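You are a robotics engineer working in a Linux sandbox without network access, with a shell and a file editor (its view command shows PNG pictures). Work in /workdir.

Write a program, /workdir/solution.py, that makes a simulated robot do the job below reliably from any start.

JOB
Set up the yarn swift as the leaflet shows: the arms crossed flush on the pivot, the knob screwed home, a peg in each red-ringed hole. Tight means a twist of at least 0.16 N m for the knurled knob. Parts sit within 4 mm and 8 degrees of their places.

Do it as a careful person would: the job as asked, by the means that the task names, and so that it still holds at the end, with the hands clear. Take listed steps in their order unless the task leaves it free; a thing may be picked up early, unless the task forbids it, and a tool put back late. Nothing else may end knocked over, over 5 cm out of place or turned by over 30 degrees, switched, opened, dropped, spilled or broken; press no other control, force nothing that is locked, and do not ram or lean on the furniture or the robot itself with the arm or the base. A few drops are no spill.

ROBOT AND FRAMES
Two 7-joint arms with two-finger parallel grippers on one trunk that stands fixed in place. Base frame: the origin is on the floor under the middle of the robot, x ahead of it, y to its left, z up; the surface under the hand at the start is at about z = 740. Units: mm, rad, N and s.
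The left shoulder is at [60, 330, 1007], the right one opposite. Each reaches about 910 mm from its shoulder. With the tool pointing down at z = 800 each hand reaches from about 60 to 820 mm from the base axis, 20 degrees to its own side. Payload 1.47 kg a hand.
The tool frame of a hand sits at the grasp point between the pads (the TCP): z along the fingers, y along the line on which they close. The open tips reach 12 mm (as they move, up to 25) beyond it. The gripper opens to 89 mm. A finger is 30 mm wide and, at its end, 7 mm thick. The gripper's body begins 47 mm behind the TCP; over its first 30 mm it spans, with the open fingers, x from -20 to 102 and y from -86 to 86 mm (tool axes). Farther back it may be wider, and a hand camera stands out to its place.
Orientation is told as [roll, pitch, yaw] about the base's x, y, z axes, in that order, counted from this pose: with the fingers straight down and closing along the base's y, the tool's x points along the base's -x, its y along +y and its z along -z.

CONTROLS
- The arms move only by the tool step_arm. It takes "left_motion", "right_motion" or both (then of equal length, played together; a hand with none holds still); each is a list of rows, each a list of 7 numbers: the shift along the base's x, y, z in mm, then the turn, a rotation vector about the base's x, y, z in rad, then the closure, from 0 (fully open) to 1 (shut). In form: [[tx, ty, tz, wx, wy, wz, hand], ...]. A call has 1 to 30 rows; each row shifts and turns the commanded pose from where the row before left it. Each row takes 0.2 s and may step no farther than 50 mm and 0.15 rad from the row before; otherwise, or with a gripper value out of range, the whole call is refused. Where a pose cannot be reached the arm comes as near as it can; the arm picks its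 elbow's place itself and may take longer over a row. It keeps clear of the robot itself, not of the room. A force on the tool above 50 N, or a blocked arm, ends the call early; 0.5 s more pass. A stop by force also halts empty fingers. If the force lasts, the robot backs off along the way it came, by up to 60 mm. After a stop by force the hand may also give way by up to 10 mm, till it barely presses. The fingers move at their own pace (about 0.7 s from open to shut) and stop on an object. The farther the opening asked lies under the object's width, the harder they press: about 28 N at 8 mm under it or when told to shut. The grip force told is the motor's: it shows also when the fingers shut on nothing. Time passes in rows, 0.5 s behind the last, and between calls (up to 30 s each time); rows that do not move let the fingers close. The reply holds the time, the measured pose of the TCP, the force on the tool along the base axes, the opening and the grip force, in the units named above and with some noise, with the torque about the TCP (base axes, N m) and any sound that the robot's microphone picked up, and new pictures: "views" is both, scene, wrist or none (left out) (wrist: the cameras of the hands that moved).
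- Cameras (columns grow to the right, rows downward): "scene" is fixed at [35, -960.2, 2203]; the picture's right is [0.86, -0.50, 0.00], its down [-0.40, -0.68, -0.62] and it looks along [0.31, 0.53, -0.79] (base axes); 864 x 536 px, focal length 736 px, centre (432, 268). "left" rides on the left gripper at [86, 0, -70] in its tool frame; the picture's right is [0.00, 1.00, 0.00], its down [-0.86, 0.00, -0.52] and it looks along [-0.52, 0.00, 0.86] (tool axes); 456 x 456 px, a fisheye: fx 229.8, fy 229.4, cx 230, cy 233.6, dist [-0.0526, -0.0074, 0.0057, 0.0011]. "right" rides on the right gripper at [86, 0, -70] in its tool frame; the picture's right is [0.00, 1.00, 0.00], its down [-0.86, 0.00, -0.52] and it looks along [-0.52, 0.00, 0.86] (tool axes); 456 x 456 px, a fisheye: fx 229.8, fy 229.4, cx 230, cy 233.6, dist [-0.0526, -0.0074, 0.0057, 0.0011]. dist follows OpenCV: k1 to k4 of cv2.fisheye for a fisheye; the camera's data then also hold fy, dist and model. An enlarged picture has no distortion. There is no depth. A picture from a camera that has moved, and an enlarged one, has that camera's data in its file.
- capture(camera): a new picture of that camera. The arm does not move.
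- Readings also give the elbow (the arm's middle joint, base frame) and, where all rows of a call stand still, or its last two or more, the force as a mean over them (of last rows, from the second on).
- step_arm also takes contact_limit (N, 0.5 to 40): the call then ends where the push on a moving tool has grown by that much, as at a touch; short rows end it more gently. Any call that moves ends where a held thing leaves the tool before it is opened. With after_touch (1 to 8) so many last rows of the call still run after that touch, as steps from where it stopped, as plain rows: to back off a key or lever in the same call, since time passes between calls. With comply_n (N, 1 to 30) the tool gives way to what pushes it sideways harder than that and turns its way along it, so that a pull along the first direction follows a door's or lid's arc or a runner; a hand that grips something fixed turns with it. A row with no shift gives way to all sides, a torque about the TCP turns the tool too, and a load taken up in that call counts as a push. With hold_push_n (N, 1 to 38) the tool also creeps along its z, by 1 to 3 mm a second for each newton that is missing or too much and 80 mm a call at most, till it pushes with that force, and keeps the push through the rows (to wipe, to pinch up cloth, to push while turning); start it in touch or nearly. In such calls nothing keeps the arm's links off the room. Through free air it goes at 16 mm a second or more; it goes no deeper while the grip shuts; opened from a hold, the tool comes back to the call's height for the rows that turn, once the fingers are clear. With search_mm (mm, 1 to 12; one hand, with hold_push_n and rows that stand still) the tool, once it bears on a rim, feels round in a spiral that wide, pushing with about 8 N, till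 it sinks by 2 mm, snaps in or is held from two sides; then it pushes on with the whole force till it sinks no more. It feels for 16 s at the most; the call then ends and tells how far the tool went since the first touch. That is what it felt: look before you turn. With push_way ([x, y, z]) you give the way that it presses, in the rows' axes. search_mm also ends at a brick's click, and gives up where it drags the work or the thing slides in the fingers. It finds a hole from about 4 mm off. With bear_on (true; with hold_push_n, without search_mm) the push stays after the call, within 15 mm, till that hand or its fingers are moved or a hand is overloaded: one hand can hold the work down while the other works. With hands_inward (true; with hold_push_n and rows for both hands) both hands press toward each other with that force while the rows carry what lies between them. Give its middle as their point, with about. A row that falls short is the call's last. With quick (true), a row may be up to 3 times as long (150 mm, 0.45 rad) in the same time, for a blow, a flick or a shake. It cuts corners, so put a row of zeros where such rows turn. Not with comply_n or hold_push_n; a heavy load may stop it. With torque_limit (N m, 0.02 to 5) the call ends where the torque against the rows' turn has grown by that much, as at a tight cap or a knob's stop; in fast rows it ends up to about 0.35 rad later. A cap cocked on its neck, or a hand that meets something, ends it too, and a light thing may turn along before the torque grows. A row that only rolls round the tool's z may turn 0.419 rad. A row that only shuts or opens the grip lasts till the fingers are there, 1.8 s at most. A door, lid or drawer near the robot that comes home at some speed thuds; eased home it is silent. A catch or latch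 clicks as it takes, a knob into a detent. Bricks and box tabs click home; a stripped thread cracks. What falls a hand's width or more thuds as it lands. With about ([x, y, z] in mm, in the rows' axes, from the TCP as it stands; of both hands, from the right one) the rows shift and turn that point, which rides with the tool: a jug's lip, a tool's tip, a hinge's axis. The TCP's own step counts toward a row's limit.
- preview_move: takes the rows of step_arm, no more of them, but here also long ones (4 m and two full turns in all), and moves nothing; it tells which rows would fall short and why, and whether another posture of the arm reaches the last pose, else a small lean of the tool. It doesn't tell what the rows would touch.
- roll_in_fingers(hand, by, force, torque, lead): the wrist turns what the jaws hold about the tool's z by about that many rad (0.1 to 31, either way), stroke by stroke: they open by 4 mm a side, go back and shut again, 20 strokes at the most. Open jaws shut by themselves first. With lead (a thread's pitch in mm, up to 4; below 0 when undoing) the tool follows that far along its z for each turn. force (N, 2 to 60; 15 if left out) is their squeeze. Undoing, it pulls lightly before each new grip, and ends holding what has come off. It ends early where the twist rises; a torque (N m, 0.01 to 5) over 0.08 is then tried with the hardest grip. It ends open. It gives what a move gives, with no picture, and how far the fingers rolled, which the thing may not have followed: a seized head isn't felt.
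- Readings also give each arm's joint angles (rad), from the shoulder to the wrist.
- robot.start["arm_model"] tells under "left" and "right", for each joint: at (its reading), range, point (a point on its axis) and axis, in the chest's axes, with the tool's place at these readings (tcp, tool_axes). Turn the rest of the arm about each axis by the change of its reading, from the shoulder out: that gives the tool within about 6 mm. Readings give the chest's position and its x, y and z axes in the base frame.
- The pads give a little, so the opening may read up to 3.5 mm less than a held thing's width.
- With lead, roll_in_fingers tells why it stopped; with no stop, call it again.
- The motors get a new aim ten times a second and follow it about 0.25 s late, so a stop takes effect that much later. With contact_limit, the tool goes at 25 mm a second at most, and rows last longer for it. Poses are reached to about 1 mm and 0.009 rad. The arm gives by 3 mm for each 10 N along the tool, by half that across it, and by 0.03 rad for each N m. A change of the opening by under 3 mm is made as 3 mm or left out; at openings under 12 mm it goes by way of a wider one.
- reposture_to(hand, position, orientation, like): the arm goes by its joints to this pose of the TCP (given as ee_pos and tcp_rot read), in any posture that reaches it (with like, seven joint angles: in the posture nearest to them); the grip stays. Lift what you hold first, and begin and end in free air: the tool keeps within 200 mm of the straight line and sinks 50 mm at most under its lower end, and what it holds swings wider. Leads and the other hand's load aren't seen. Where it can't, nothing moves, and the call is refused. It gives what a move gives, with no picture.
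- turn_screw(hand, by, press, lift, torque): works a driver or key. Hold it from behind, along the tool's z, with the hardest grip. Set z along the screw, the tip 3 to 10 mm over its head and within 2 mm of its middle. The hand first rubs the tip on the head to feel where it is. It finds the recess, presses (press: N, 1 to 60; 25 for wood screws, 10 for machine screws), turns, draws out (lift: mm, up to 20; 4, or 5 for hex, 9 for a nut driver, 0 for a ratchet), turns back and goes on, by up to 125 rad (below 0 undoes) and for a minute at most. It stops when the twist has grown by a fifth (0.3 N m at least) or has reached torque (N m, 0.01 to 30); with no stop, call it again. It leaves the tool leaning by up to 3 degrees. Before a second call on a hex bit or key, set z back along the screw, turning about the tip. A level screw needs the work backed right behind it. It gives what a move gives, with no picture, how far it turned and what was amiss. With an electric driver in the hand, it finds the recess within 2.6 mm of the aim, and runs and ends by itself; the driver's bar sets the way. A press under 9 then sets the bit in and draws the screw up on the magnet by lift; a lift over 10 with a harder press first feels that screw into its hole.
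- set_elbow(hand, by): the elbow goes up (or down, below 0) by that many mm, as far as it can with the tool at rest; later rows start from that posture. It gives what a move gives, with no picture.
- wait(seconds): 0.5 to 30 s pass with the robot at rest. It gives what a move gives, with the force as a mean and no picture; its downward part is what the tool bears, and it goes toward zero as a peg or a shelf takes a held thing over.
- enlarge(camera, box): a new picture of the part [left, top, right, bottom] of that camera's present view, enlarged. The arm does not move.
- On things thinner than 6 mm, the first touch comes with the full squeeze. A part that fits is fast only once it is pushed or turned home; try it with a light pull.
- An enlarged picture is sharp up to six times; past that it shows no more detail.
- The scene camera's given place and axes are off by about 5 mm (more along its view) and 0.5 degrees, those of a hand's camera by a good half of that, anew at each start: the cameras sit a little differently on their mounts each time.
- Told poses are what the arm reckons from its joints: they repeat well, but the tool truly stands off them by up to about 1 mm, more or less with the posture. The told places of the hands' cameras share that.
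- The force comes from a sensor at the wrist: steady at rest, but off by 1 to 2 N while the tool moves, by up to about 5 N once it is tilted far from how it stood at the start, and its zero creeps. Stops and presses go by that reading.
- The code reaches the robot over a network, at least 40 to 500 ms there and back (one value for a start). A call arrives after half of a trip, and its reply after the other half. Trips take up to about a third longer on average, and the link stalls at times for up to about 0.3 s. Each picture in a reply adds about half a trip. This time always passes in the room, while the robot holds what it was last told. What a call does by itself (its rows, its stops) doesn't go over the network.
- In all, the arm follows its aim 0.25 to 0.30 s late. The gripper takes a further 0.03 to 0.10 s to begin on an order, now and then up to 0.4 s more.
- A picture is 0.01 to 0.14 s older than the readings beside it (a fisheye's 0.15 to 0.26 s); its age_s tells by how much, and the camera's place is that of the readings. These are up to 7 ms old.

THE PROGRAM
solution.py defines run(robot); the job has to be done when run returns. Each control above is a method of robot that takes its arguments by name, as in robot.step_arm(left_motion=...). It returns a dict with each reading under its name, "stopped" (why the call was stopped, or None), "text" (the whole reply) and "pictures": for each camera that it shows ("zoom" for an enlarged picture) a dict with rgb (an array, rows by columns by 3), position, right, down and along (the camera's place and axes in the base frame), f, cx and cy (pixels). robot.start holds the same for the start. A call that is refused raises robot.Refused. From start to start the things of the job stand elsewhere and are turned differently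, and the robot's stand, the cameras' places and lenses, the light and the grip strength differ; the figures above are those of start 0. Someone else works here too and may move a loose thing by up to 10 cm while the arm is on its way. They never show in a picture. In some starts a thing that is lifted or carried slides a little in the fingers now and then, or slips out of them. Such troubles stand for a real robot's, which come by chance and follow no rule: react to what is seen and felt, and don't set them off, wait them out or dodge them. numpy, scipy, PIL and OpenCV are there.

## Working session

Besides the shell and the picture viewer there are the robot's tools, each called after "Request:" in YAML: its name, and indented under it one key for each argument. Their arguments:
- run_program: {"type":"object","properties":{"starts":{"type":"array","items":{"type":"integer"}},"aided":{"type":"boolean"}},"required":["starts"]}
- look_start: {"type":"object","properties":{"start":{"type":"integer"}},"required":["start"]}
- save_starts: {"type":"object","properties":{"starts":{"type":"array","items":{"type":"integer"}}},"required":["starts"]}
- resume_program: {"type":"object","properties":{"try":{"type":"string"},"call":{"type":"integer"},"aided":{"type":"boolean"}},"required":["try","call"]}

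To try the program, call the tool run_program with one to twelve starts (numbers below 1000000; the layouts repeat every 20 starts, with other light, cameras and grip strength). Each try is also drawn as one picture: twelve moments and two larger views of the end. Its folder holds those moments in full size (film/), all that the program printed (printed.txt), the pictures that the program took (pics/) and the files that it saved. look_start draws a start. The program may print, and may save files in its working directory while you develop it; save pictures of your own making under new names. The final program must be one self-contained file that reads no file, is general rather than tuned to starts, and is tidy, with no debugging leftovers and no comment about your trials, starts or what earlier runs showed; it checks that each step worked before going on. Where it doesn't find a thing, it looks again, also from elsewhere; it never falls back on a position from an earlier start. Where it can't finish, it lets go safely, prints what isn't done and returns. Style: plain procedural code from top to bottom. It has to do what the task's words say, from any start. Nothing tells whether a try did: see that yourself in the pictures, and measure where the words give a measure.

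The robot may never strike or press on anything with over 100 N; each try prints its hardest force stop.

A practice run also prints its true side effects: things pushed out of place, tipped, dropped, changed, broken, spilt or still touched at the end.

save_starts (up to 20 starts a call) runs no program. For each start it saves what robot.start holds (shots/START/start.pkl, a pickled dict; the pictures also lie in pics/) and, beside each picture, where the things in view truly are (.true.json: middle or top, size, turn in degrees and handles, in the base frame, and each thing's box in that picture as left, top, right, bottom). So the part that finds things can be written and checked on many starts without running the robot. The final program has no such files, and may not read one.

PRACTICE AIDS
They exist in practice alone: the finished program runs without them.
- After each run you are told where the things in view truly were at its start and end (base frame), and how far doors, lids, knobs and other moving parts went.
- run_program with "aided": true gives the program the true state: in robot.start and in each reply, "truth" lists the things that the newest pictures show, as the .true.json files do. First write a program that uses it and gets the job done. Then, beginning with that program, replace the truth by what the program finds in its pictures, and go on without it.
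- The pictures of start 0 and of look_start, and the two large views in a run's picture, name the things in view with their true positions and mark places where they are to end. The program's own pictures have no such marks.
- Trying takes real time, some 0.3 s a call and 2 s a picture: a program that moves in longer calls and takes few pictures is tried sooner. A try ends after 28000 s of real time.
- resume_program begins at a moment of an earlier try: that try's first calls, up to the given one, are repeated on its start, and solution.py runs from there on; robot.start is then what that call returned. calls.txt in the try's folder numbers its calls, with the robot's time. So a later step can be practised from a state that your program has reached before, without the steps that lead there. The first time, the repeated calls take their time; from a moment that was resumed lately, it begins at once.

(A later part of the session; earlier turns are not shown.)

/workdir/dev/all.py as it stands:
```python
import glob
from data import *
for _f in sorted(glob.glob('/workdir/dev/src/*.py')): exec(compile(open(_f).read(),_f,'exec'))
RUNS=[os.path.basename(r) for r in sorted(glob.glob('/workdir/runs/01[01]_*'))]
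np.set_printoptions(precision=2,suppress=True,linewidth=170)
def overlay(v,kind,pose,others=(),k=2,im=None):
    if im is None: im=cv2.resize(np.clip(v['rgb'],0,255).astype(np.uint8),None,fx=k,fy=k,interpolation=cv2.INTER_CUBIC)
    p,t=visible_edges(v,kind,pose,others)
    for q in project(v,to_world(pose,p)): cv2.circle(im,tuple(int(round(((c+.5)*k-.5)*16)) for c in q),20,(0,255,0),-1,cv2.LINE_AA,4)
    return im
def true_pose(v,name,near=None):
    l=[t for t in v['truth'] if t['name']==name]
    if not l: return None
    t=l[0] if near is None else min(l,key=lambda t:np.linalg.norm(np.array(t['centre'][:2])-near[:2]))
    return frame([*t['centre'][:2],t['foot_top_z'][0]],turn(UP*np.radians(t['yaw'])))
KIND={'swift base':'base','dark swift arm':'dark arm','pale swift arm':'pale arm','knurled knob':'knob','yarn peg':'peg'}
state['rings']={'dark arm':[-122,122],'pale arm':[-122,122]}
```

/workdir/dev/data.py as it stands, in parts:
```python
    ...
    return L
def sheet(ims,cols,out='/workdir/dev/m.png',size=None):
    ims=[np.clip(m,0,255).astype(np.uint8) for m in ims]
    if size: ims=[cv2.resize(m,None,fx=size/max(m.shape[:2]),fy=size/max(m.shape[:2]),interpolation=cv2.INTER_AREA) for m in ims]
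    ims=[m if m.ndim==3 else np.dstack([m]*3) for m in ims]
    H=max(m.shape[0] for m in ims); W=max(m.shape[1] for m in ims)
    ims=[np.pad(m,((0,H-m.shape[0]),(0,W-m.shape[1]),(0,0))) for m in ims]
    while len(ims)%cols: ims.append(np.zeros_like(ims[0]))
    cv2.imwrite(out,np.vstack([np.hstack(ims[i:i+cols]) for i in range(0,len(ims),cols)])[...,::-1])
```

```bash
cd /workdir; cat dev/src/50_look.py
```

```text
# ---------------------------------------------------------------- moving about

def check_hold(hand, stop=None):
    held = state['held'].get(hand)
    if held and (read(hand, 'width') < held['width'] - 9 or 'left the tool' in (stop or '')):
        del state['held'][hand]
        raise Trouble(f'the {held["kind"]} slipped out of the fingers')


def go(hand, *goals, **options):
    """A move through free air: whatever stops it is trouble."""
    stop = move(hand, *goals, **options)
    check_hold(hand, stop)
    if stop:
        raise Trouble(f'the {hand} hand was stopped: {stop}')


def sink(hand, goal, step, force):
    """Go gently to a pose, or until the hand meets something. Tells whether it got there."""
    stop = move(hand, goal, step=step, rest=0, contact_limit=force)
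    check_hold(hand, stop)
    return stop is None


def steer(hand, goal, point=(0, 0, 0), within=0.35):
    """Correct the aim until a point of the tool stands, by the readings, where the goal has it."""
    for attempt in range(6):
        here = tool_pose(hand)
        miss, skew = to_world(goal, point) - to_world(here, point), turn_vector(goal[:3, :3] @ here[:3, :3].T)
        state['aim'][hand] = here
        if np.linalg.norm(miss * [1, 1, 0.4]) < within + 0.08 * attempt and np.linalg.norm(skew) < 0.008:
            return
        go(hand, goal if np.linalg.norm(skew) > 0.006 else shifted(here, miss), step=8)


def travel(hand, goal):
    """Take a hand to a pose round all that stands in the way, with the other hand parked."""
    if state['busy'] not in (None, hand):
        park(state['busy'])
    state['busy'], state['aim'][hand] = hand, tool_pose(hand)
    go(hand, *plan_route(hand, goal), step=25 if hand in state['held'] else 40)


def park(hand):
    state['aim'][hand] = tool_pose(hand)
    go(hand, *plan_route(hand, park_pose(hand)), step=40)
    level_elbow(hand)
    if state['busy'] == hand:
        state['busy'] = None


def vantage(hand, point, distance, twist):
    """A free pose from which the hand's camera sees a point from this distance, or None."""
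    solids = solids_of(things_about())
    for lean in (0, 0.25, 0.5, 0.75):
        axes = tool_axes(bearing(point - state['shoulder'][hand]) + twist, lean)
        pose = frame(point - axes @ (state['mount'][hand][:3, 3] + distance * unit(np.array([-0.25, 0, 1]))), axes)
        if pose_cost(hand, pose, state['width'][hand], solids, TABLE, 10) < 1.5:
            return pose
    return None


# ---------------------------------------------------------------- knowing where things are

# The least scores of a thing in wide views, and the least share of its edges in a close-up.
ENOUGH = {'base': 0.5, 'cross': 0.5, 'dark arm': 0.5, 'pale arm': 0.55, 'knob': 0.6, 'peg': 0.78,
          'lying peg': 0.5, 'perched knob': 0.55, 'leaflet': 0.5}
GOOD_FIT = {'base': 0.62, 'dark arm': 0.74, 'pale arm': 0.74, 'knob': 0.55, 'peg': 0.65}
COUNT = {'dark arm': 1, 'pale arm': 1, 'peg': 4, 'knob': 1}

# How a part may be found, and on what height above the table: the usual way first.
LOOKS = {'knob': [('knob', 0), ('knob', 15), ('perched knob', 68)],
         'peg': [('peg', HOLDER_FLOOR), ('peg', 55), ('lying peg', 0), ('lying peg', 15), ('lying peg', 68)],
         **{kind: [(kind, floor) for floor in (0, 13, 28, HUB_TOP, 68)] for kind in ARMS}}
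LYING_PEG = frame([97, 0, 7.4], turn([0, 0.037 - np.pi / 2, 0]))


def is_mounted(kind):
    return any(kind == other for other, _ in state['mounted'])


def missing(kind):
    return COUNT[kind] - len(loose_parts(kind)) - sum(kind == other for other, _ in state['mounted'])


def note_swift(views, middle, reach):
    """Find the base, or the cross on it, in wide views. Tells whether it was found."""
    kind = 'cross' if is_mounted('dark arm') else 'base'
    score, pose = find(views, kind, middle, reach)[0]
    if score < ENOUGH[kind]:
        return False
    angle = bearing(state['swift'][:3, 0])
    angle += wrap(bearing(pose[:3, 0]) - angle, np.pi) * (kind != 'base')
    state['swift'] = frame([*pose[:2, 3], TABLE], turn(UP * angle))
    return True


def note_parts(views, kind, middle, reach, doubtful=False):
    """Find the missing parts of a kind in wide views: standing as usual, or else in any way.
    With `doubtful`, one lead is taken up however poor it is, unless a part of the kind is known."""
    while missing(kind) and not (doubtful and loose_parts(kind)):
        known, options = [thing for thing in things_about() if thing[0] not in ('holder', 'leaflet')], []
        for look, floor in LOOKS[kind]:
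            area = (state['swift'][:2, 3], 190) if floor > 30 else (middle, reach)
            for score, pose in find(views, look, *area, 3, floor, known):
                score -= 0.15 * sum(np.linalg.norm(pose[:3, 3] - place) < 20 for place in state['false leads'])
                score -= 0.001 * np.linalg.norm(pose[:2, 3] - np.clip(pose[:2, 3], *state['field']))
                if score > ENOUGH[look] or doubtful:
                    options.append((score, look, floor, pose))
            if options and options[0][0] > 0.9:
                break
        if not options:
            return
        _, look, floor, pose = max(options, key=lambda option: option[0])
        fallen = doubtful or (look, floor) != LOOKS[kind][0] or kind != 'peg' and state['disturbed']
        state['loose'].append({'kind': kind, 'pose': pose @ LYING_PEG if look == 'lying peg' else pose,
                               'lead': pose[:3, 3], 'fallen': fallen})


def note_holder():
    """The pegs' holder lies round those that stand as usual; it is kept until they show that it has moved."""
    places = [part['pose'] for part in loose_parts('peg') if not part['fallen']]
    known = [pose for kind, pose in state['scenery'] if kind == 'holder']
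    if any(all(apart(place, pose) > 15 for pose in known) for place in places):
        row = max((one[:3, 3] - other[:3, 3] for one in places for other in places), key=np.linalg.norm)
        axes = turn(UP * bearing(row)) if row.any() or not known else known[0][:3, :3]
        state['scenery'] = [thing for thing in state['scenery'] if thing[0] != 'holder']
        state['scenery'] += [('holder', frame(place[:3, 3], axes)) for place in places]


def survey(views):
    """Sweep both cameras high over the table, adding to the views, and find everything anew."""
    middle, reach = [560, 100], [420, 750]
    for radius, lean in ((400, 0.4), (470, 0.5), (330, 0.1)):
        for hand, side in zip(HANDS, (1, -1)):
            for azimuth in side * np.linspace(0.6, -0.6, 5):
                travel(hand, high_pose(hand, azimuth, radius, lean))
                views.append(capture(hand))
        if not note_swift(views, middle, reach):
            continue
        state['loose'] = []
        for kind in COUNT:
            note_parts(views, kind, middle, reach)
        if not any(missing(kind) for kind in COUNT):
            break
    if not note_swift(views, state['swift'][:2, 3], 30):
        raise Trouble('the base was not found')
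    note_parts(views, state['wanted'], middle, reach, doubtful=True)
    for score, pose in find(views, 'leaflet', middle, reach, 3):
        if score > ENOUGH['leaflet'] and all(kind != 'leaflet' or apart(pose, known) > 30 for kind, known in state['scenery']):
            state['scenery'].append(('leaflet', pose))
    note_holder()


def look_around(point, hand):
    """Wide views of a place from three sides."""
    point, views = np.array([*point[:2], TABLE]), []
    for twists in ((0.8, 0.4), (0.0,), (-0.8, -0.4)):
        poses = [pose for twist in twists if (pose := vantage(hand, point, 350, twist)) is not None]
        if poses:
            travel(hand, poses[0])
            views.append(capture(hand))
    return views


def find_swift_again(hand):
    views = look_around(state['swift'][:3, 3], hand)
    if not (views and note_swift(views, state['swift'][:3, 3], 150)):
        raise Trouble('the swift was not found again')
    return views


def best_fit(view, kind, guesses, pivot, others=()):
    """The best pose from fitting several (guess, spread), or None where none meets enough edges."""
    fits = [fit(view, kind, guess, spread, pivot, others) + (spread,) for guess, spread in guesses]
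    pose, share, spread = max(fits, key=lambda option: option[1])
    if share < 0.8:
        pose, share = max((pose, share), fit(view, kind, pose, spread, pivot, others), key=lambda option: option[1])
    return pose if share > GOOD_FIT[kind] else None


def inspect(hand, kind, pose, spread, spot=None, also=()):
    """Measure a resting thing in a close-up of one spot of it; `also` are further (guess, spread).
    Gives its pose or None, and the view."""
    if spot is None:
        spot = UP * {'base': HUB_TOP, 'knob': 15, 'peg': 80}.get(kind, ARM_HEIGHT)
    half = np.array({'base': (48, 48, 30), 'knob': (26, 26, 10), 'peg': (18, 18, 35)}.get(kind, (42, 30, 0))) + 15 * bool(also)
    corners = [spot + half * (x, y, z) for x, y in ((1, 0), (-1, 0), (0, 1), (0, -1)) for z in (-1, 1)]
    view = close_up(hand, to_world(pose, corners))
    others = [(other, place) for other, place in things_about()
              if other not in (kind, 'holder', 'leaflet') or other == kind == 'peg' and apart(place, pose) > 25]
    if view['held']:
        others.append((view['held']['kind'], view['tool'] @ view['held']['hold']))
    return best_fit(view, kind, [(pose, spread), *also], spot, others), view


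def fallen_poses(kind, pose):
    """Further (guess, spread) for a part that may have fallen and come to rest in some odd way."""
    if kind in ARMS:
        return [(rolled(pose @ frame([x, 0, 0], turn([0, pitch, 0])), quarters), [8, 6, 6, 0.08, 0.06, 0.06])
                for x in (-15, 0, 15) for pitch in (-0.2, 0, 0.2) for quarters in range(4)]
    if kind == 'peg':
        head = np.array(GRIP_POINT[kind])
        return [(nudged(pose, np.array([0, 0, 0, 0, pitch, 0]), head), [6, 5, 5, 0.06, 0.08, 0])
                for pitch in (-0.3, -0.15, 0, 0.15, 0.3)]
    attitudes = [np.eye(3), turn([np.pi, 0, 0])] + [turn(heading(angle) * np.pi / 2) for angle in np.arange(12) * np.pi / 6]
    poses = [frame(to_world(pose, GRIP_POINT[kind]) - axes @ GRIP_POINT[kind], axes) for axes in attitudes]
    return [(shifted(other, UP * (lowest(kind, pose) - lowest(kind, other))), [5, 5, 5, 0.15, 0.15, 0]) for other in poses]


def inspect_hold(hand):
    """Measure how the part sits in the fingers. Tells whether it could be made out."""
    held = state['held'][hand]
    kind, pose = held['kind'], tool_pose(hand) @ held['hold']
    spots = {'knob': [(x, y, 12) for x in (-27, 27) for y in (-22, 22)],
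             'peg': [(x, 0, z) for x in (-16, 16) for z in (-4, PEG_LENGTH)]}.get(kind, [(-25, 0, 18), (60, 0, 18)])
    view = close_up(hand, to_world(pose, spots))
    pose = spun(pose, 0 if kind in ARMS else bearing(to_local(frame(axes=pose[:3, :3]), view['tool'][:3, 1])) - np.pi / 2)
    for slack, pitches in ((1, [0]), (2.5, [0, -0.15, 0.15]), (3, [-0.5, -0.3, 0.3, 0.5])):
        spread = [2.5 * slack, 0.7, 2 * slack, 0.007 * slack, 0.03 * slack, 0.01 * (kind in ARMS)]
        guesses = [(nudged(pose, np.array([0, 0, 0, 0, pitch, 0]), held['point']), spread) for pitch in pitches]
        found = best_fit(view, kind, guesses, held['point'])
        if found is not None:
            held['hold'] = np.linalg.inv(view['tool']) @ found
            return True
    return False


def calibrate_on(hand, kind, pose):
    """Learn how the hand's camera sits from views of one thing with the wrist turned three ways, and correct
    the thing's pose. Nothing is learnt if the thing is out of reach, is not seen well or does not stay still."""
    spot = UP * (HUB_TOP if kind == 'base' else PROFILES[kind][-1][1] if kind in PROFILES else ARM_HEIGHT)
    point, found, views, places = to_world(pose, spot), pose, [], []
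    stands = [[stand for twist in twists if (stand := vantage(hand, point, 165, twist)) is not None]
              for twists in ((1.4, 1.0, 0.6), (0.0,), (-1.4, -1.0, -0.6))]
    if not all(stands):
        return
    for stand, *_ in stands:
        travel(hand, stand)
        found, view = inspect(hand, kind, found, [5, 5, 4, 0.004, 0.004, 0.03 * (kind in ARMS)])
        if found is None:
            return
        views.append(view)
        places.append(to_world(found, spot))
    error, miss = camera_error(views, places, point[2])
    if miss < 0.9:
        state['camera error'][hand] = error
        state['calibrated'].add(hand)
        pose[:2, 3] = (view['told'] @ error @ np.linalg.inv(view['pose']) @ found)[:2, 3]


def calibrate(hand):
    """Unless it is known, learn how the hand's camera sits: on the base, or else on a loose part."""
    parts = [(part['kind'], part['pose']) for part in state['loose'] if not part['fallen']]
    for kind, pose in [('base', state['swift'])] + parts:
        if hand not in state['calibrated']:
            calibrate_on(hand, kind, pose)


def examine(part):
    """Measure from close by how a part lies that may have fallen; forget it if it isn't there."""
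    kind, middle = part['kind'], to_world(part['pose'], part_balls(part['kind'])[:, :3].mean(0))
    hands = sorted(HANDS, key=lambda hand: hand != state['busy'])
    stands = [(hand, stand) for hand in hands for twist in (0, 0.9, -0.9)
              if (stand := vantage(hand, middle, 170, twist)) is not None]
    for hand, stand in stands[:3]:
        calibrate(hand)
        travel(hand, stand)
        pose, _ = inspect(hand, kind, part['pose'], [4, 4, 3, 0.02, 0.02, 0.03], also=fallen_poses(kind, part['pose']))
        if pose is not None:
            return part.update(pose=pose, fallen=False)
    state['false leads'].append(part['lead'])
    state['loose'] = [other for other in state['loose'] if other is not part]


def ring_seats():
    """The seats of the pegs: on each half of each arm, the hole with the most red round it."""
    views, seats, rings = find_swift_again(state['busy']), [], {kind: [] for kind in ARMS}
    patch = np.array([(x, y, 0) for x in np.arange(-12, 13, 2) for y in np.arange(-12, 13, 2)])
    for kind in ARMS:
        for way in (-1, 1):
            grid = to_world(state['swift'] @ SEATS[kind], [patch + (way * hole, 0, 0) for hole in PEG_HOLES])
            red = top_view(views, grid[..., :2], HUB_TOP + ARM_HEIGHT)[..., COLOURS.index('reddish')]
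            red = np.sort(np.nan_to_num(red), 1)[:, -30:].mean(1)
            if red.max() < np.sort(red)[-2] + 0.15:
                raise Trouble('the red rings could not be made out')
            rings[kind].append(way * PEG_HOLES[np.argmax(red)])
            seats.append(SEATS[kind] @ frame([rings[kind][-1], 0, ARM_HEIGHT - PEG_TIP]))
    state['rings'] = rings
    return seats
```

```bash
cd /workdir; cat dev/src/60_job.py
```

```text
# ---------------------------------------------------------------- handling parts

# For each part: the heights above its seat at which it is lined up before a narrow place.
GATES = {'dark arm': (34.5,), 'pale arm': (25.5, 11.5), 'knob': (8.5,), 'peg': (16.5,)}


def grip(hand, kind, width):
    if abs(set_fingers(hand, 0) + 1 - width) > 3:
        raise Trouble(f'the fingers did not close on the {kind}')


def come_down(hand, goal, height):
    """Bring the open fingers down to a pose, the last stretch lined up and gently."""
    go(hand, shifted(goal, UP * height), step=15)
    steer(hand, shifted(goal, UP * height), within=0.6)
    if not sink(hand, goal, 4, 5) and tool_pose(hand)[2, 3] > goal[2, 3] + 2.5:
        raise Trouble('the fingers met something on their way down')


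def let_go(hand):
    """Open the fingers and draw them off, upward along their faces."""
    held = state['held'].pop(hand, None)
    set_fingers(hand, held['width'] + 17 if held else max(state['width'][hand], OPENING['knob']))
    aim = state['aim'][hand]
    if aim[2, 3] < TABLE + 200:
        go(hand, shifted(aim, HOVER * unit(UP - aim[2, 1] * aim[:3, 1])), step=12)


def pick_up(part, hand, grasp, style):
    """Measure a part from above and take it. Gives False instead if it lies otherwise than was planned for."""
    kind = part['kind']
    calibrate(hand)
    state['width'][hand] = OPENING[kind]
    travel(hand, shifted(grasp, UP * HOVER))
    tilt = 0.015 if kind == 'peg' else 0.004
    pose, _ = inspect(hand, kind, part['pose'], [4, 4, 2, tilt, tilt, 0.03 * (kind in ARMS)])
    if pose is None:
        state['false leads'].append(part['lead'])
        raise Trouble(f'the {kind} is not where it was seen')
    part['pose'] = pose
    near = [(np.linalg.norm(other - grasp, axis=0) @ [50, 50, 50, 1], other, same) for other, same in grasps_of(kind, pose, style)]
    change, grasp, pose = min(near, key=lambda option: option[0], default=(np.inf, None, None))
    if change > 18:
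        return False
    come_down(hand, grasp, 28)
    width = ARM_HEIGHT if kind in ARMS and roll_of(pose) % 2 else PEG_SHAFT if kind == 'peg' and style[1] else GRIP_WIDTH[kind]
    grip(hand, kind, width)
    state['loose'] = [other for other in state['loose'] if other is not part]
    state['held'][hand] = {'kind': kind, 'hold': np.linalg.inv(tool_pose(hand)) @ pose, 'from': pose,
                           'point': grip_point(kind, style[1]), 'width': width}
    go(hand, shifted(state['aim'][hand], UP * (45 if kind in ARMS else 25)), step=8)
    return True


def lower_in(hand, put, slack=2.5):
    """Lower the held part through its narrow places. Tells whether it came to bear at the height of its seat."""
    held = state['held'][hand]
    height = tool_pose(hand)[2, 3] - put[2, 3]
    gates = GATES[held['kind']]
    gates = gates[max(0, sum(gate > height for gate in gates) - 1):]
    go(hand, at_height(state['aim'][hand], put[2, 3] + max(height, gates[0])), shifted(put, UP * gates[0]), step=10)
    for gate, below in zip(gates, gates[1:] + (-9,)):
        steer(hand, shifted(put, UP * gate), held['hold'][:3, 3])
        if not sink(hand, shifted(state['aim'][hand], UP * (below - gate)), 1.5, 4):
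            return -6 < tool_pose(hand)[2, 3] - put[2, 3] < slack
    return False


def wiggle_in(hand, put):
    """Lead a part that has caught on an edge round a small spiral, pushing lightly. Tells whether it sank to its seat."""
    start = state['aim'][hand]
    spiral = [shifted(start, min(angle / 3, 1.8) * heading(angle)) for angle in np.linspace(0.6, 5 * np.pi, 25)]
    stop = play(hand, spiral + [start] * 5, hold_push_n=3, push_way=[0, 0, -1])
    state['aim'][hand] = tool_pose(hand)
    check_hold(hand, stop)
    return abs(tool_pose(hand)[2, 3] - put[2, 3]) < 3


def put_down(hand, places):
    """Set the held part down on the first of these places that takes it, and let it go. Gives that place."""
    held, solids = state['held'][hand], solids_of(things_about())
    slack = 14 if held['kind'] in ARMS else 4
    puts = ((*best_put(hand, held['kind'], held['hold'], place, solids), place) for place in places)
    for _, put, place in itertools.islice((option for option in puts if np.isfinite(option[0])), 4):
        travel(hand, shifted(put, UP * 40))
        if lower_in(hand, put, slack) or lower_in(hand, put, slack):
            let_go(hand)
            return place
        go(hand, shifted(put, UP * 40), step=12)
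    raise Trouble(f'there is no place to put the {held["kind"]} down')


def hand_over(giver):
    """Pass an upside-down arm to the other hand, which then has it right side up. Gives that hand."""
    held, taker = state['held'][giver], HANDS[giver == 'left']
    hold = np.linalg.inv(grasp_pose(held['kind'], np.eye(4), 0, -84))
    give, take = meeting(giver, taker, hold)
    travel(giver, give)
    steer(giver, give, within=1.0)
    state['width'][taker], state['aim'][taker] = 60.0, tool_pose(taker)
    try:
        go(taker, *plan_route(taker, backed(take)))
        steer(taker, backed(take), within=1.0)
        set_fingers(giver, 0)
        check_hold(giver)
        if not sink(taker, take, 5, 4):
            raise Trouble('the fingers met something on their way to the arm')
        grip(taker, held['kind'], ARM_WIDTH)
        state['held'] = {taker: dict(held, hold=hold, **{'from': rolled(held['from'], 2)})}
        state['busy'] = taker
    finally:
        idle = HANDS[state['busy'] == 'left']
        set_fingers(idle, 60.0)
        go(idle, backed(state['aim'][idle]), step=12)
        park(idle)
    return taker


def relay(kind, seat):
    """Move a part to a place on the table from where it can be brought to its seat, righting an arm on the way.
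    Tells whether there is such a place."""
    for part in loose_parts(kind):
        things, roll = things_about(part), roll_of(part['pose']) if kind in ARMS else 0
        lifting = best_way(part, part['pose'], things)
        for place in handy_places(part, seat) if np.isfinite(lifting[0]) else ():
            target = rolled(place, 0.55) if roll % 2 else place
            cost, hand, grasp, style = lifting if roll == 2 else best_way(part, target, things)
            if cost > 10:
                continue
            if pick_up(part, hand, grasp, style):
                if roll == 2:
                    hand = hand_over(hand)
                place = put_down(hand, handy_places(part, seat) if roll == 2 else [target])
                state['disturbed'] = True
                note_parts(look_around(place[:3, 3], hand), kind, place[:2, 3], 130)
            return True
    return False


def spin_cross(angle):
    """Straddle an arm with open fingers and lead the cross round its pivot."""
    middle, width, options = state['swift'][:3, 3], 56.0, []
    solids, fixed = solids_of(things_about()), solids_of(things_about()[len(state['mounted']):])
    for arm, x, lean, hand in itertools.product(filter(is_mounted, ARMS), (-165, -100, -62, 62, 100, 165), (0, 0.4, -0.4), HANDS):
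        sweep = angle + np.sign(angle) * (width - ARM_WIDTH) / 2 / abs(x)
        for pose in spins(arm, state['swift'] @ SEATS[arm]):
            grasp = grasp_pose(arm, pose, lean, GRIP_POINT[arm][0] - x)
            costs = [pose_cost(hand, circled(grasp, middle, share * sweep), width, fixed if share else solids, pose[2, 3])
                     for share in (0, 0.5, 1)]
            options.append((sum(costs) + 3 * abs(lean) + 60 / abs(x), hand, grasp, sweep))
    cost, hand, grasp, sweep = min(options, key=lambda option: option[0])
    if not np.isfinite(cost):
        raise Trouble('the cross is out of reach')
    state['width'][hand] = width
    travel(hand, shifted(grasp, UP * HOVER))
    come_down(hand, grasp, 28)
    circle_hand(hand, middle, sweep, 0.03, contact_limit=6)
    let_go(hand)
    state['swift'] = spun(state['swift'], angle)
    find_swift_again(hand)


def fetch(kind, seat):
    """Pick up a loose part of this kind in a way that suits its seat, making room first if need be. Gives the hand."""
    for _ in range(12):
        for part in loose_parts(kind):
            if part['fallen']:
                examine(part)
        if not loose_parts(kind):
            raise Trouble(f'no loose {kind} was found')
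        (cost, hand, grasp, style), part = plan_step(kind, seat, state['swift'])
        if np.isfinite(cost):
            if pick_up(part, hand, grasp, style):
                return hand
        elif not relay(kind, seat):
            spin_cross(np.clip(helpful_spin(kind, seat), -0.7, 0.7))
    raise Trouble(f'the {kind} could not be picked up')


def lined_up(kind, hold, seat, tool):
    """The tool pose near this one that has the held part right in its seat."""
    part = tool @ hold
    if kind in ARMS:
        return max(spins(kind, seat), key=lambda pose: pose[:3, 0] @ part[:3, 0]) @ np.linalg.inv(hold)
    return frame(seat[:3, 3], turn(swing_between(part[:3, 2], UP)) @ part[:3, :3]) @ np.linalg.inv(hold)


def measure_swift(hand, kind, seat):
    """The swift's pose from a close-up of what bears this seat, or None."""
    if kind == 'peg':
        bed = min(ARMS, key=lambda arm: abs(to_local(SEATS[arm], seat[:3, 3])[1]))
        spot = to_local(SEATS[bed], seat[:3, 3]) + UP * PEG_TIP
    else:
        bed, spot = 'dark arm' if kind == 'pale arm' else 'base', None
    bed_seat = SEATS.get(bed, np.eye(4))
    spread = [4, 4, 1, 0.004, 0.004, 0] if bed == 'base' else [4, 4, 2, 0.012, 0.012, 0.04]
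    found, _ = inspect(hand, bed, state['swift'] @ bed_seat, spread, spot)
    return None if found is None else found @ np.linalg.inv(bed_seat)


def sight_seat(hand, seat):
    """Hold the part beside its seat and measure both. Gives the tool pose that seats it."""
    held = state['held'][hand]
    kind = held['kind']
    for attempt in range(6):
        solids = solids_of(things_about())
        cost, put = best_put(hand, kind, held['hold'], state['swift'] @ seat, solids)
        if not np.isfinite(cost) or kind in ARMS and cross_room(state['swift'], [kind]) < -4:
            raise Trouble(f'the place of the {kind} is blocked or out of reach')
        travel(hand, lookout(hand, put, solids))
        if not inspect_hold(hand):
            if attempt > 1:
                break
            continue
        swift = measure_swift(hand, kind, seat)
        if swift is None:
            find_swift_again(hand)
            if kind == 'dark arm':
                state['swift'] = roomiest_cross()
            continue
        shift = apart(swift @ seat, state['swift'] @ seat)
        state['swift'] = frame([*swift[:2, 3], TABLE], turn(UP * bearing(swift[:3, 0])))
        seated = lined_up(kind, held['hold'], swift @ seat, tool_pose(hand))
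        if shift < 10 and np.linalg.norm(seated[:3, 2] - put[:3, 2]) < 0.1:
            return seated
    raise Trouble(f'the {kind} and its place could not be made out')


def set_in(hand, seat):
    """Set the held part in its seat, tapping round the measured place if it doesn't go in at once.
    A peg has rocked the cross down, which is eased back."""
    kind = state['held'][hand]['kind']
    for attempt in range(4):
        put = sight_seat(hand, seat)
        go(hand, at_height(put, state['aim'][hand][2, 3]), step=15)
        taps = [0.4 * attempt * heading(attempt + 2 * np.pi * tap / 6) for tap in range(6 * (attempt > 1 and kind not in ARMS))]
        for offset in [np.zeros(3)] * 2 + taps:
            if lower_in(hand, shifted(put, offset)) or kind in ARMS and wiggle_in(hand, put):
                if kind == 'peg':
                    go(hand, shifted(state['aim'][hand], UP * np.clip(put[2, 3] - state['aim'][hand][2, 3], 0, 3)), step=0.7)
                return
        go(hand, at_height(state['aim'][hand], put[2, 3] + LOOKOUT[kind][2]), step=8)
    raise Trouble(f'the {kind} would not go in')


def sits_right(hand, kind, pose, within=3.5):
    """Whether a close-up shows the part upright in its place: from where the hand is, or else from
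    another side once the part has had time to come to rest."""
    tilt = 0.04 if kind == 'peg' else 0.012
    for twist in (None, 0.7, -0.7):
        if twist:
            state['robot'].wait(seconds=5)
            if (stand := vantage(hand, to_world(pose, UP * GRIP_POINT[kind][2]), 190, twist)) is not None:
                travel(hand, stand)
        found, _ = inspect(hand, kind, pose, [3, 3, 3, tilt, tilt, 0.03 * (kind in ARMS)])
        if found is not None and abs(found[2, 3] - pose[2, 3]) < within and apart(found, pose) < 18:
            if found[2, 2] > np.cos(0.06):
                return True
    return False


# ---------------------------------------------------------------- the knob

TIGHT, CLEAR_OF_KNOB, KNOB_HOME = 0.22, 44.0, frame(UP * THREAD_FOOT)


def circle_hand(hand, middle, angle, pace, **options):
    """Circle the hand round an upright axis, `pace` rad a row. Tells why it stopped, or None."""
    start, count = state['aim'][hand], int(np.ceil(abs(angle) / pace))
    return play(hand, [circled(start, middle, angle * (row + 1) / count) for row in range(count)], **options)


def roll_hand(hand, middle, angle, **options):
    """Turn the hand round the knob: an upright hand only needs to roll. Tells why it stopped, or None."""
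    start, count = state['aim'][hand], int(np.ceil(abs(angle) / 0.3))
    if start[2, 2] > -0.999:
        return circle_hand(hand, middle, angle, 0.13, **options)
    return play(hand, [spun(start, -angle * (row + 1) / count) for row in range(count)], **options)


def free_turn(hand, pose, middle, way, solids):
    """How far the hand can circle round the knob from this pose, one way."""
    angle = 0.0
    while angle < 2.2:
        if pose_cost(hand, circled(pose, middle, way * (angle + 0.15)), OPENING['knob'], solids, middle[2], 0) == np.inf:
            break
        angle += 0.15
    return angle


def knob_stroke(middle):
    """The hand and grasp with the longest stroke round the knob, and how far it can turn back and ahead."""
    solids = solids_of([thing for thing in things_about() if thing[0] not in ('knob', 'base')])
    options = []
    for hand, lean in itertools.product(HANDS, (0, 0.2, 0.4, 0.6)):
        grasp = grasp_pose('knob', spun(frame(middle), bearing(middle - state['shoulder'][hand])), lean)
        if np.isfinite(pose_cost(hand, grasp, OPENING['knob'], solids, middle[2])):
            back, ahead = (free_turn(hand, grasp, middle, way, solids) for way in (1, -1))
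            merit = back + ahead - 3 * lean + 0.2 * (hand == state['busy']) + (hand in state['calibrated'])
            if back + ahead > 0.5:
                options.append((merit, hand, grasp, back, ahead))
    if not options:
        raise Trouble('the knob is out of reach')
    return max(options, key=lambda option: option[0])[1:]


def knob_twist(hand, middle):
    """The torque with which the knob resists a clockwise turn."""
    lever = (tool_pose(hand)[:3, 3] - middle) / 1000
    return read(hand, 'torque')[2] + np.cross(lever, read(hand, 'wrist_force'))[2]


def tighten(hand, middle, span):
    """Turn the knob on in small steps and let it go. Tells whether its twist reached the mark."""
    play(hand, [state['aim'][hand]] * 2)
    zero, twists = knob_twist(hand, middle), [0.0]
    grip(hand, 'knob', GRIP_WIDTH['knob'])
    while twists[-1] < TIGHT and 0.06 * len(twists) < min(span, 0.9):
        play(hand, [circled(state['aim'][hand], middle, -0.06)] * 2)
        twists.append(knob_twist(hand, middle) - zero)
    set_fingers(hand, CLEAR_OF_KNOB)
    return twists[-1] >= TIGHT or min(twists[-3:]) > 0.185


def screw_home():
    """Turn the knob down stroke by stroke until it bears on the arms, then tighten it."""
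    seat = (state['swift'] @ KNOB_HOME)[:3, 3] + UP * 2
    hand, grasp, back, ahead = knob_stroke(seat)
    state['width'][hand] = OPENING['knob']
    travel(hand, shifted(grasp, UP * HOVER))
    found, _ = inspect(hand, 'knob', frame(seat + UP * 2), [3, 3, 4, 0.004, 0.004, 0])
    if found is None:
        raise Trouble('the knob was not seen on its stud')
    middle = np.array([*found[:2, 3], seat[2]])
    start, span = circled(shifted(grasp, middle - seat), middle, back), back + ahead
    go(hand, shifted(start, UP * HOVER))
    come_down(hand, start, 35)
    start, bears = state['aim'][hand], False
    for _ in range(int(9 * 2 * np.pi / span) + 4):
        if not bears:
            grip(hand, 'knob', GRIP_WIDTH['knob'])
            bears = roll_hand(hand, middle, -span, torque_limit=0.08) is not None
            set_fingers(hand, CLEAR_OF_KNOB)
        elif tighten(hand, middle, span):
            break
        else:
            bears = False
        turned = wrap(bearing(start[:3, 0]) - bearing(state['aim'][hand][:3, 0]) - span / 2) + span / 2
        roll_hand(hand, middle, turned)
        steer(hand, start, within=0.8)
    else:
        raise Trouble('the knob would not get tight')
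    let_go(hand)
    if not sits_right(hand, 'knob', state['swift'] @ KNOB_HOME, within=2.5):
        raise Trouble('the knob is not down on the arms')


# ---------------------------------------------------------------- the job

ATTEMPTS = 6


def free_hand(hand):
    """Put down what the hand holds, best where it came from, and draw the hand off."""
    state['aim'][hand] = tool_pose(hand)
    if hand not in state['held']:
        return let_go(hand)
    kind, origin = state['held'][hand]['kind'], state['held'][hand]['from']
    if state['aim'][hand][2, 3] < TABLE + 200:
        go(hand, shifted(state['aim'][hand], UP * 25), step=8)
    inspect_hold(hand)
    others = solids_of([thing for thing in things_about() if thing[0] != 'holder'])
    home = [origin] * bool(origin[2, 2] > 0.995 and origin[2, 3] < TABLE + 10 and room([origin], part_balls(kind), others) > 8)
    put_down(hand, itertools.chain(home, resting_places(kind, origin, things_about())))


def recover():
    """After trouble: empty the hand, and look where everything is now."""
    views, state['disturbed'] = [], True
    if hand := state['busy']:
        place = tool_pose(hand)[:3, 3]
        free_hand(hand)
        level_elbow(hand)
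        views = look_around(place, hand)
    survey(views)


def persist(step, *arguments):
    """Do a step; after trouble, look afresh and try it again."""
    for attempt in range(ATTEMPTS):
        try:
            if attempt:
                recover()
            return step(*arguments)
        except (Trouble, state['robot'].Refused) as trouble:
            print(f'Trouble: {trouble}.')
    raise Trouble(f'still in trouble after {ATTEMPTS} attempts')


def get_ready():
    """Park the hands, find everything, and learn how the cameras sit."""
    for hand in HANDS:
        aside = park_pose(hand)
        go(hand, at_height(state['aim'][hand], aside[2, 3]),
           circled(aside, aside[:3, 3], np.clip(wrist_twist(hand), -2, 2)), aside)
        level_elbow(hand)
    state['busy'] = None
    survey([])
    places = np.array([pose[:2, 3] for kind, pose in things_about() if kind != 'leaflet'])
    state['field'] = places.min(0), places.max(0)
    for hand in HANDS[::-1]:
        calibrate(hand)


def make_room():
    """Choose how the cross is to lie, and move the knob aside if the arms would make it hard to get at."""
    state['swift'] = roomiest_cross()
    for part in loose_parts('knob'):
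        now, later = (best_way(part, state['swift'] @ SEATS['knob'], things_about(part) + arms)[0]
                      for arms in ([], arms_to_come()))
        if later > now + 0.7 and relay('knob', SEATS['knob']):
            state['swift'] = roomiest_cross()


def mount(kind, seat):
    """Fetch a part, set it in its seat, let it go and see that it sits right."""
    state['wanted'] = kind
    if kind == 'dark arm':
        make_room()
    hand = fetch(kind, seat)
    set_in(hand, seat)
    let_go(hand)
    if not sits_right(hand, kind, state['swift'] @ seat):
        raise Trouble(f'the {kind} does not sit right')
    state['mounted'].append((kind, seat))


def empty_seats(seats):
    """The pegs' seats that are still to be filled, those farthest from the loose pegs first."""
    empty = [seat for seat in seats if not any(seat is taken for _, taken in state['mounted'])]
    return sorted(empty, key=lambda seat: -sum(apart(state['swift'] @ seat, part['pose']) for part in loose_parts('peg')))


def check_pegs(seats):
    """Look whether all the pegs still stand upright; strike off those that don't."""
    hand = state['busy']
    state['robot'].wait(seconds=8)
    views = find_swift_again(hand)
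    for seat in seats:
        score, pose = find(views, 'peg', (state['swift'] @ seat)[:2, 3], 21, floor=seat[2, 3])[0]
        if not sits_right(hand, 'peg', pose if score > ENOUGH['peg'] else state['swift'] @ seat):
            state['mounted'] = [entry for entry in state['mounted'] if entry[1] is not seat]


def clear_hands():
    """Leave nothing in the hands and park them."""
    for _ in range(3):
        try:
            if hand := state['busy']:
                free_hand(hand)
                park(hand)
            return
        except (Trouble, state['robot'].Refused) as trouble:
            print(f'Trouble: {trouble}.')
            if hand in state['held']:
                move(hand, at_height(state['aim'][hand], TABLE), step=4, contact_limit=3)
                state['held'].pop(hand)


def run(robot):
    connect(robot)
    try:
        persist(get_ready)
        for kind in ARMS + ('knob',):
            persist(mount, kind, SEATS[kind])
        persist(screw_home)
        state['tight'] = True
        seats = persist(ring_seats)
        for _ in range(3):
            for seat in empty_seats(seats):
                persist(mount, 'peg', seat)
            persist(check_pegs, seats)
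            if not empty_seats(seats):
                break
    except Trouble as trouble:
        print(f'Giving up: {trouble}.')
    clear_hands()
    kinds = [kind for kind, _ in state['mounted']]
    undone = [f'{COUNT[kind] - kinds.count(kind)} {kind} not in place' for kind in COUNT if kinds.count(kind) < COUNT[kind]]
    undone += ['the knob not tightened'] * (not state['tight'])
    print('Not done: ' + ', '.join(undone) + '.' if undone else 'The yarn swift is set up.')
```

View /workdir/runs/040_start113/film.png

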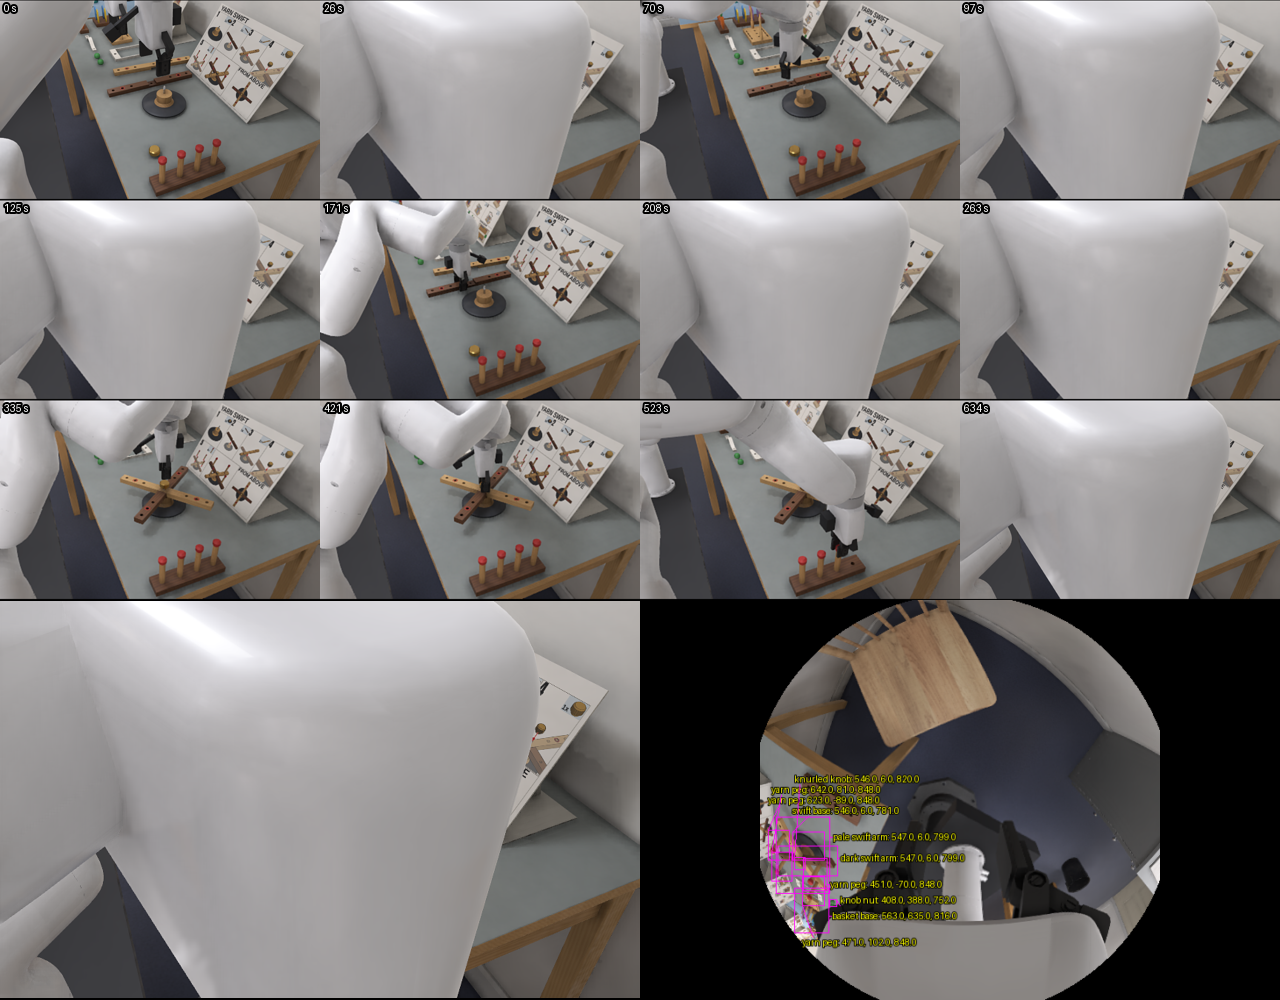

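```bash
cd /workdir; cat dev/show.py; ls runs/040_start113/pics | tail -12; cat runs/040_start113/printed.txt
```

```text
from all import *
import sys,pickle
run=glob.glob(f'/workdir/runs/{sys.argv[1]}*')[0]; G=pickle.load(open(run+'/log.pkl','rb')); ims=[]
for a in sys.argv[3:]:
    if a[0]=='w': ims.append(cv2.resize(G['finds'][int(a[1:])]['rgb'],None,fx=2,fy=2)); continue
    f=G['fits'][int(a)]; v=dict(f['view']); v['rgb']=v['rgb'].astype(np.float32); state['rings']=f['rings']
    ims.append(overlay(v,f['kind'],f['pose'],f['others']))
sheet(ims,min(len(ims),int(sys.argv[2])),size=min(800,1600//int(sys.argv[2])))
362_right.json
362_right.png
363_zoom.json
363_zoom.png
364_zoom.json
364_zoom.png
365_zoom.json
365_zoom.png
366_zoom.json
366_zoom.png
369_zoom.json
369_zoom.png
Trouble: the dark arm slipped out of the fingers.
Trouble: the knob is not where it was seen.
The yarn swift is set up.
```

```bash
cd /workdir; cat > dev/ends.py <<'EOF'
# ends.py RUN [which]: the last wide hand view of each start, as one sheet
import sys,glob,cv2,numpy as np,os
ims=[]
for d in sorted(glob.glob(f'/workdir/runs/{sys.argv[1]}_*')):
    p=sorted(f for f in glob.glob(d+'/pics/*.png') if 'zoom' not in f and 'scene' not in f)
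    p.sort(key=lambda f:int(os.path.basename(f).split('_')[0]))
    im=cv2.imread(p[-int(sys.argv[2]) if len(sys.argv)>2 else -2])[30:330,78:378]
    im=cv2.resize(im,(480,480),interpolation=cv2.INTER_CUBIC)
    cv2.putText(im,d.split('start')[1],(5,25),0,0.8,(0,255,255),2); ims.append(im)
while len(ims)%4: ims.append(np.zeros_like(ims[0]))
cv2.imwrite('/workdir/dev/m.png',np.vstack([np.hstack(ims[i:i+4]) for i in range(0,len(ims),4)]))
EOF
python dev/ends.py 040
```

```text
(no output)
```

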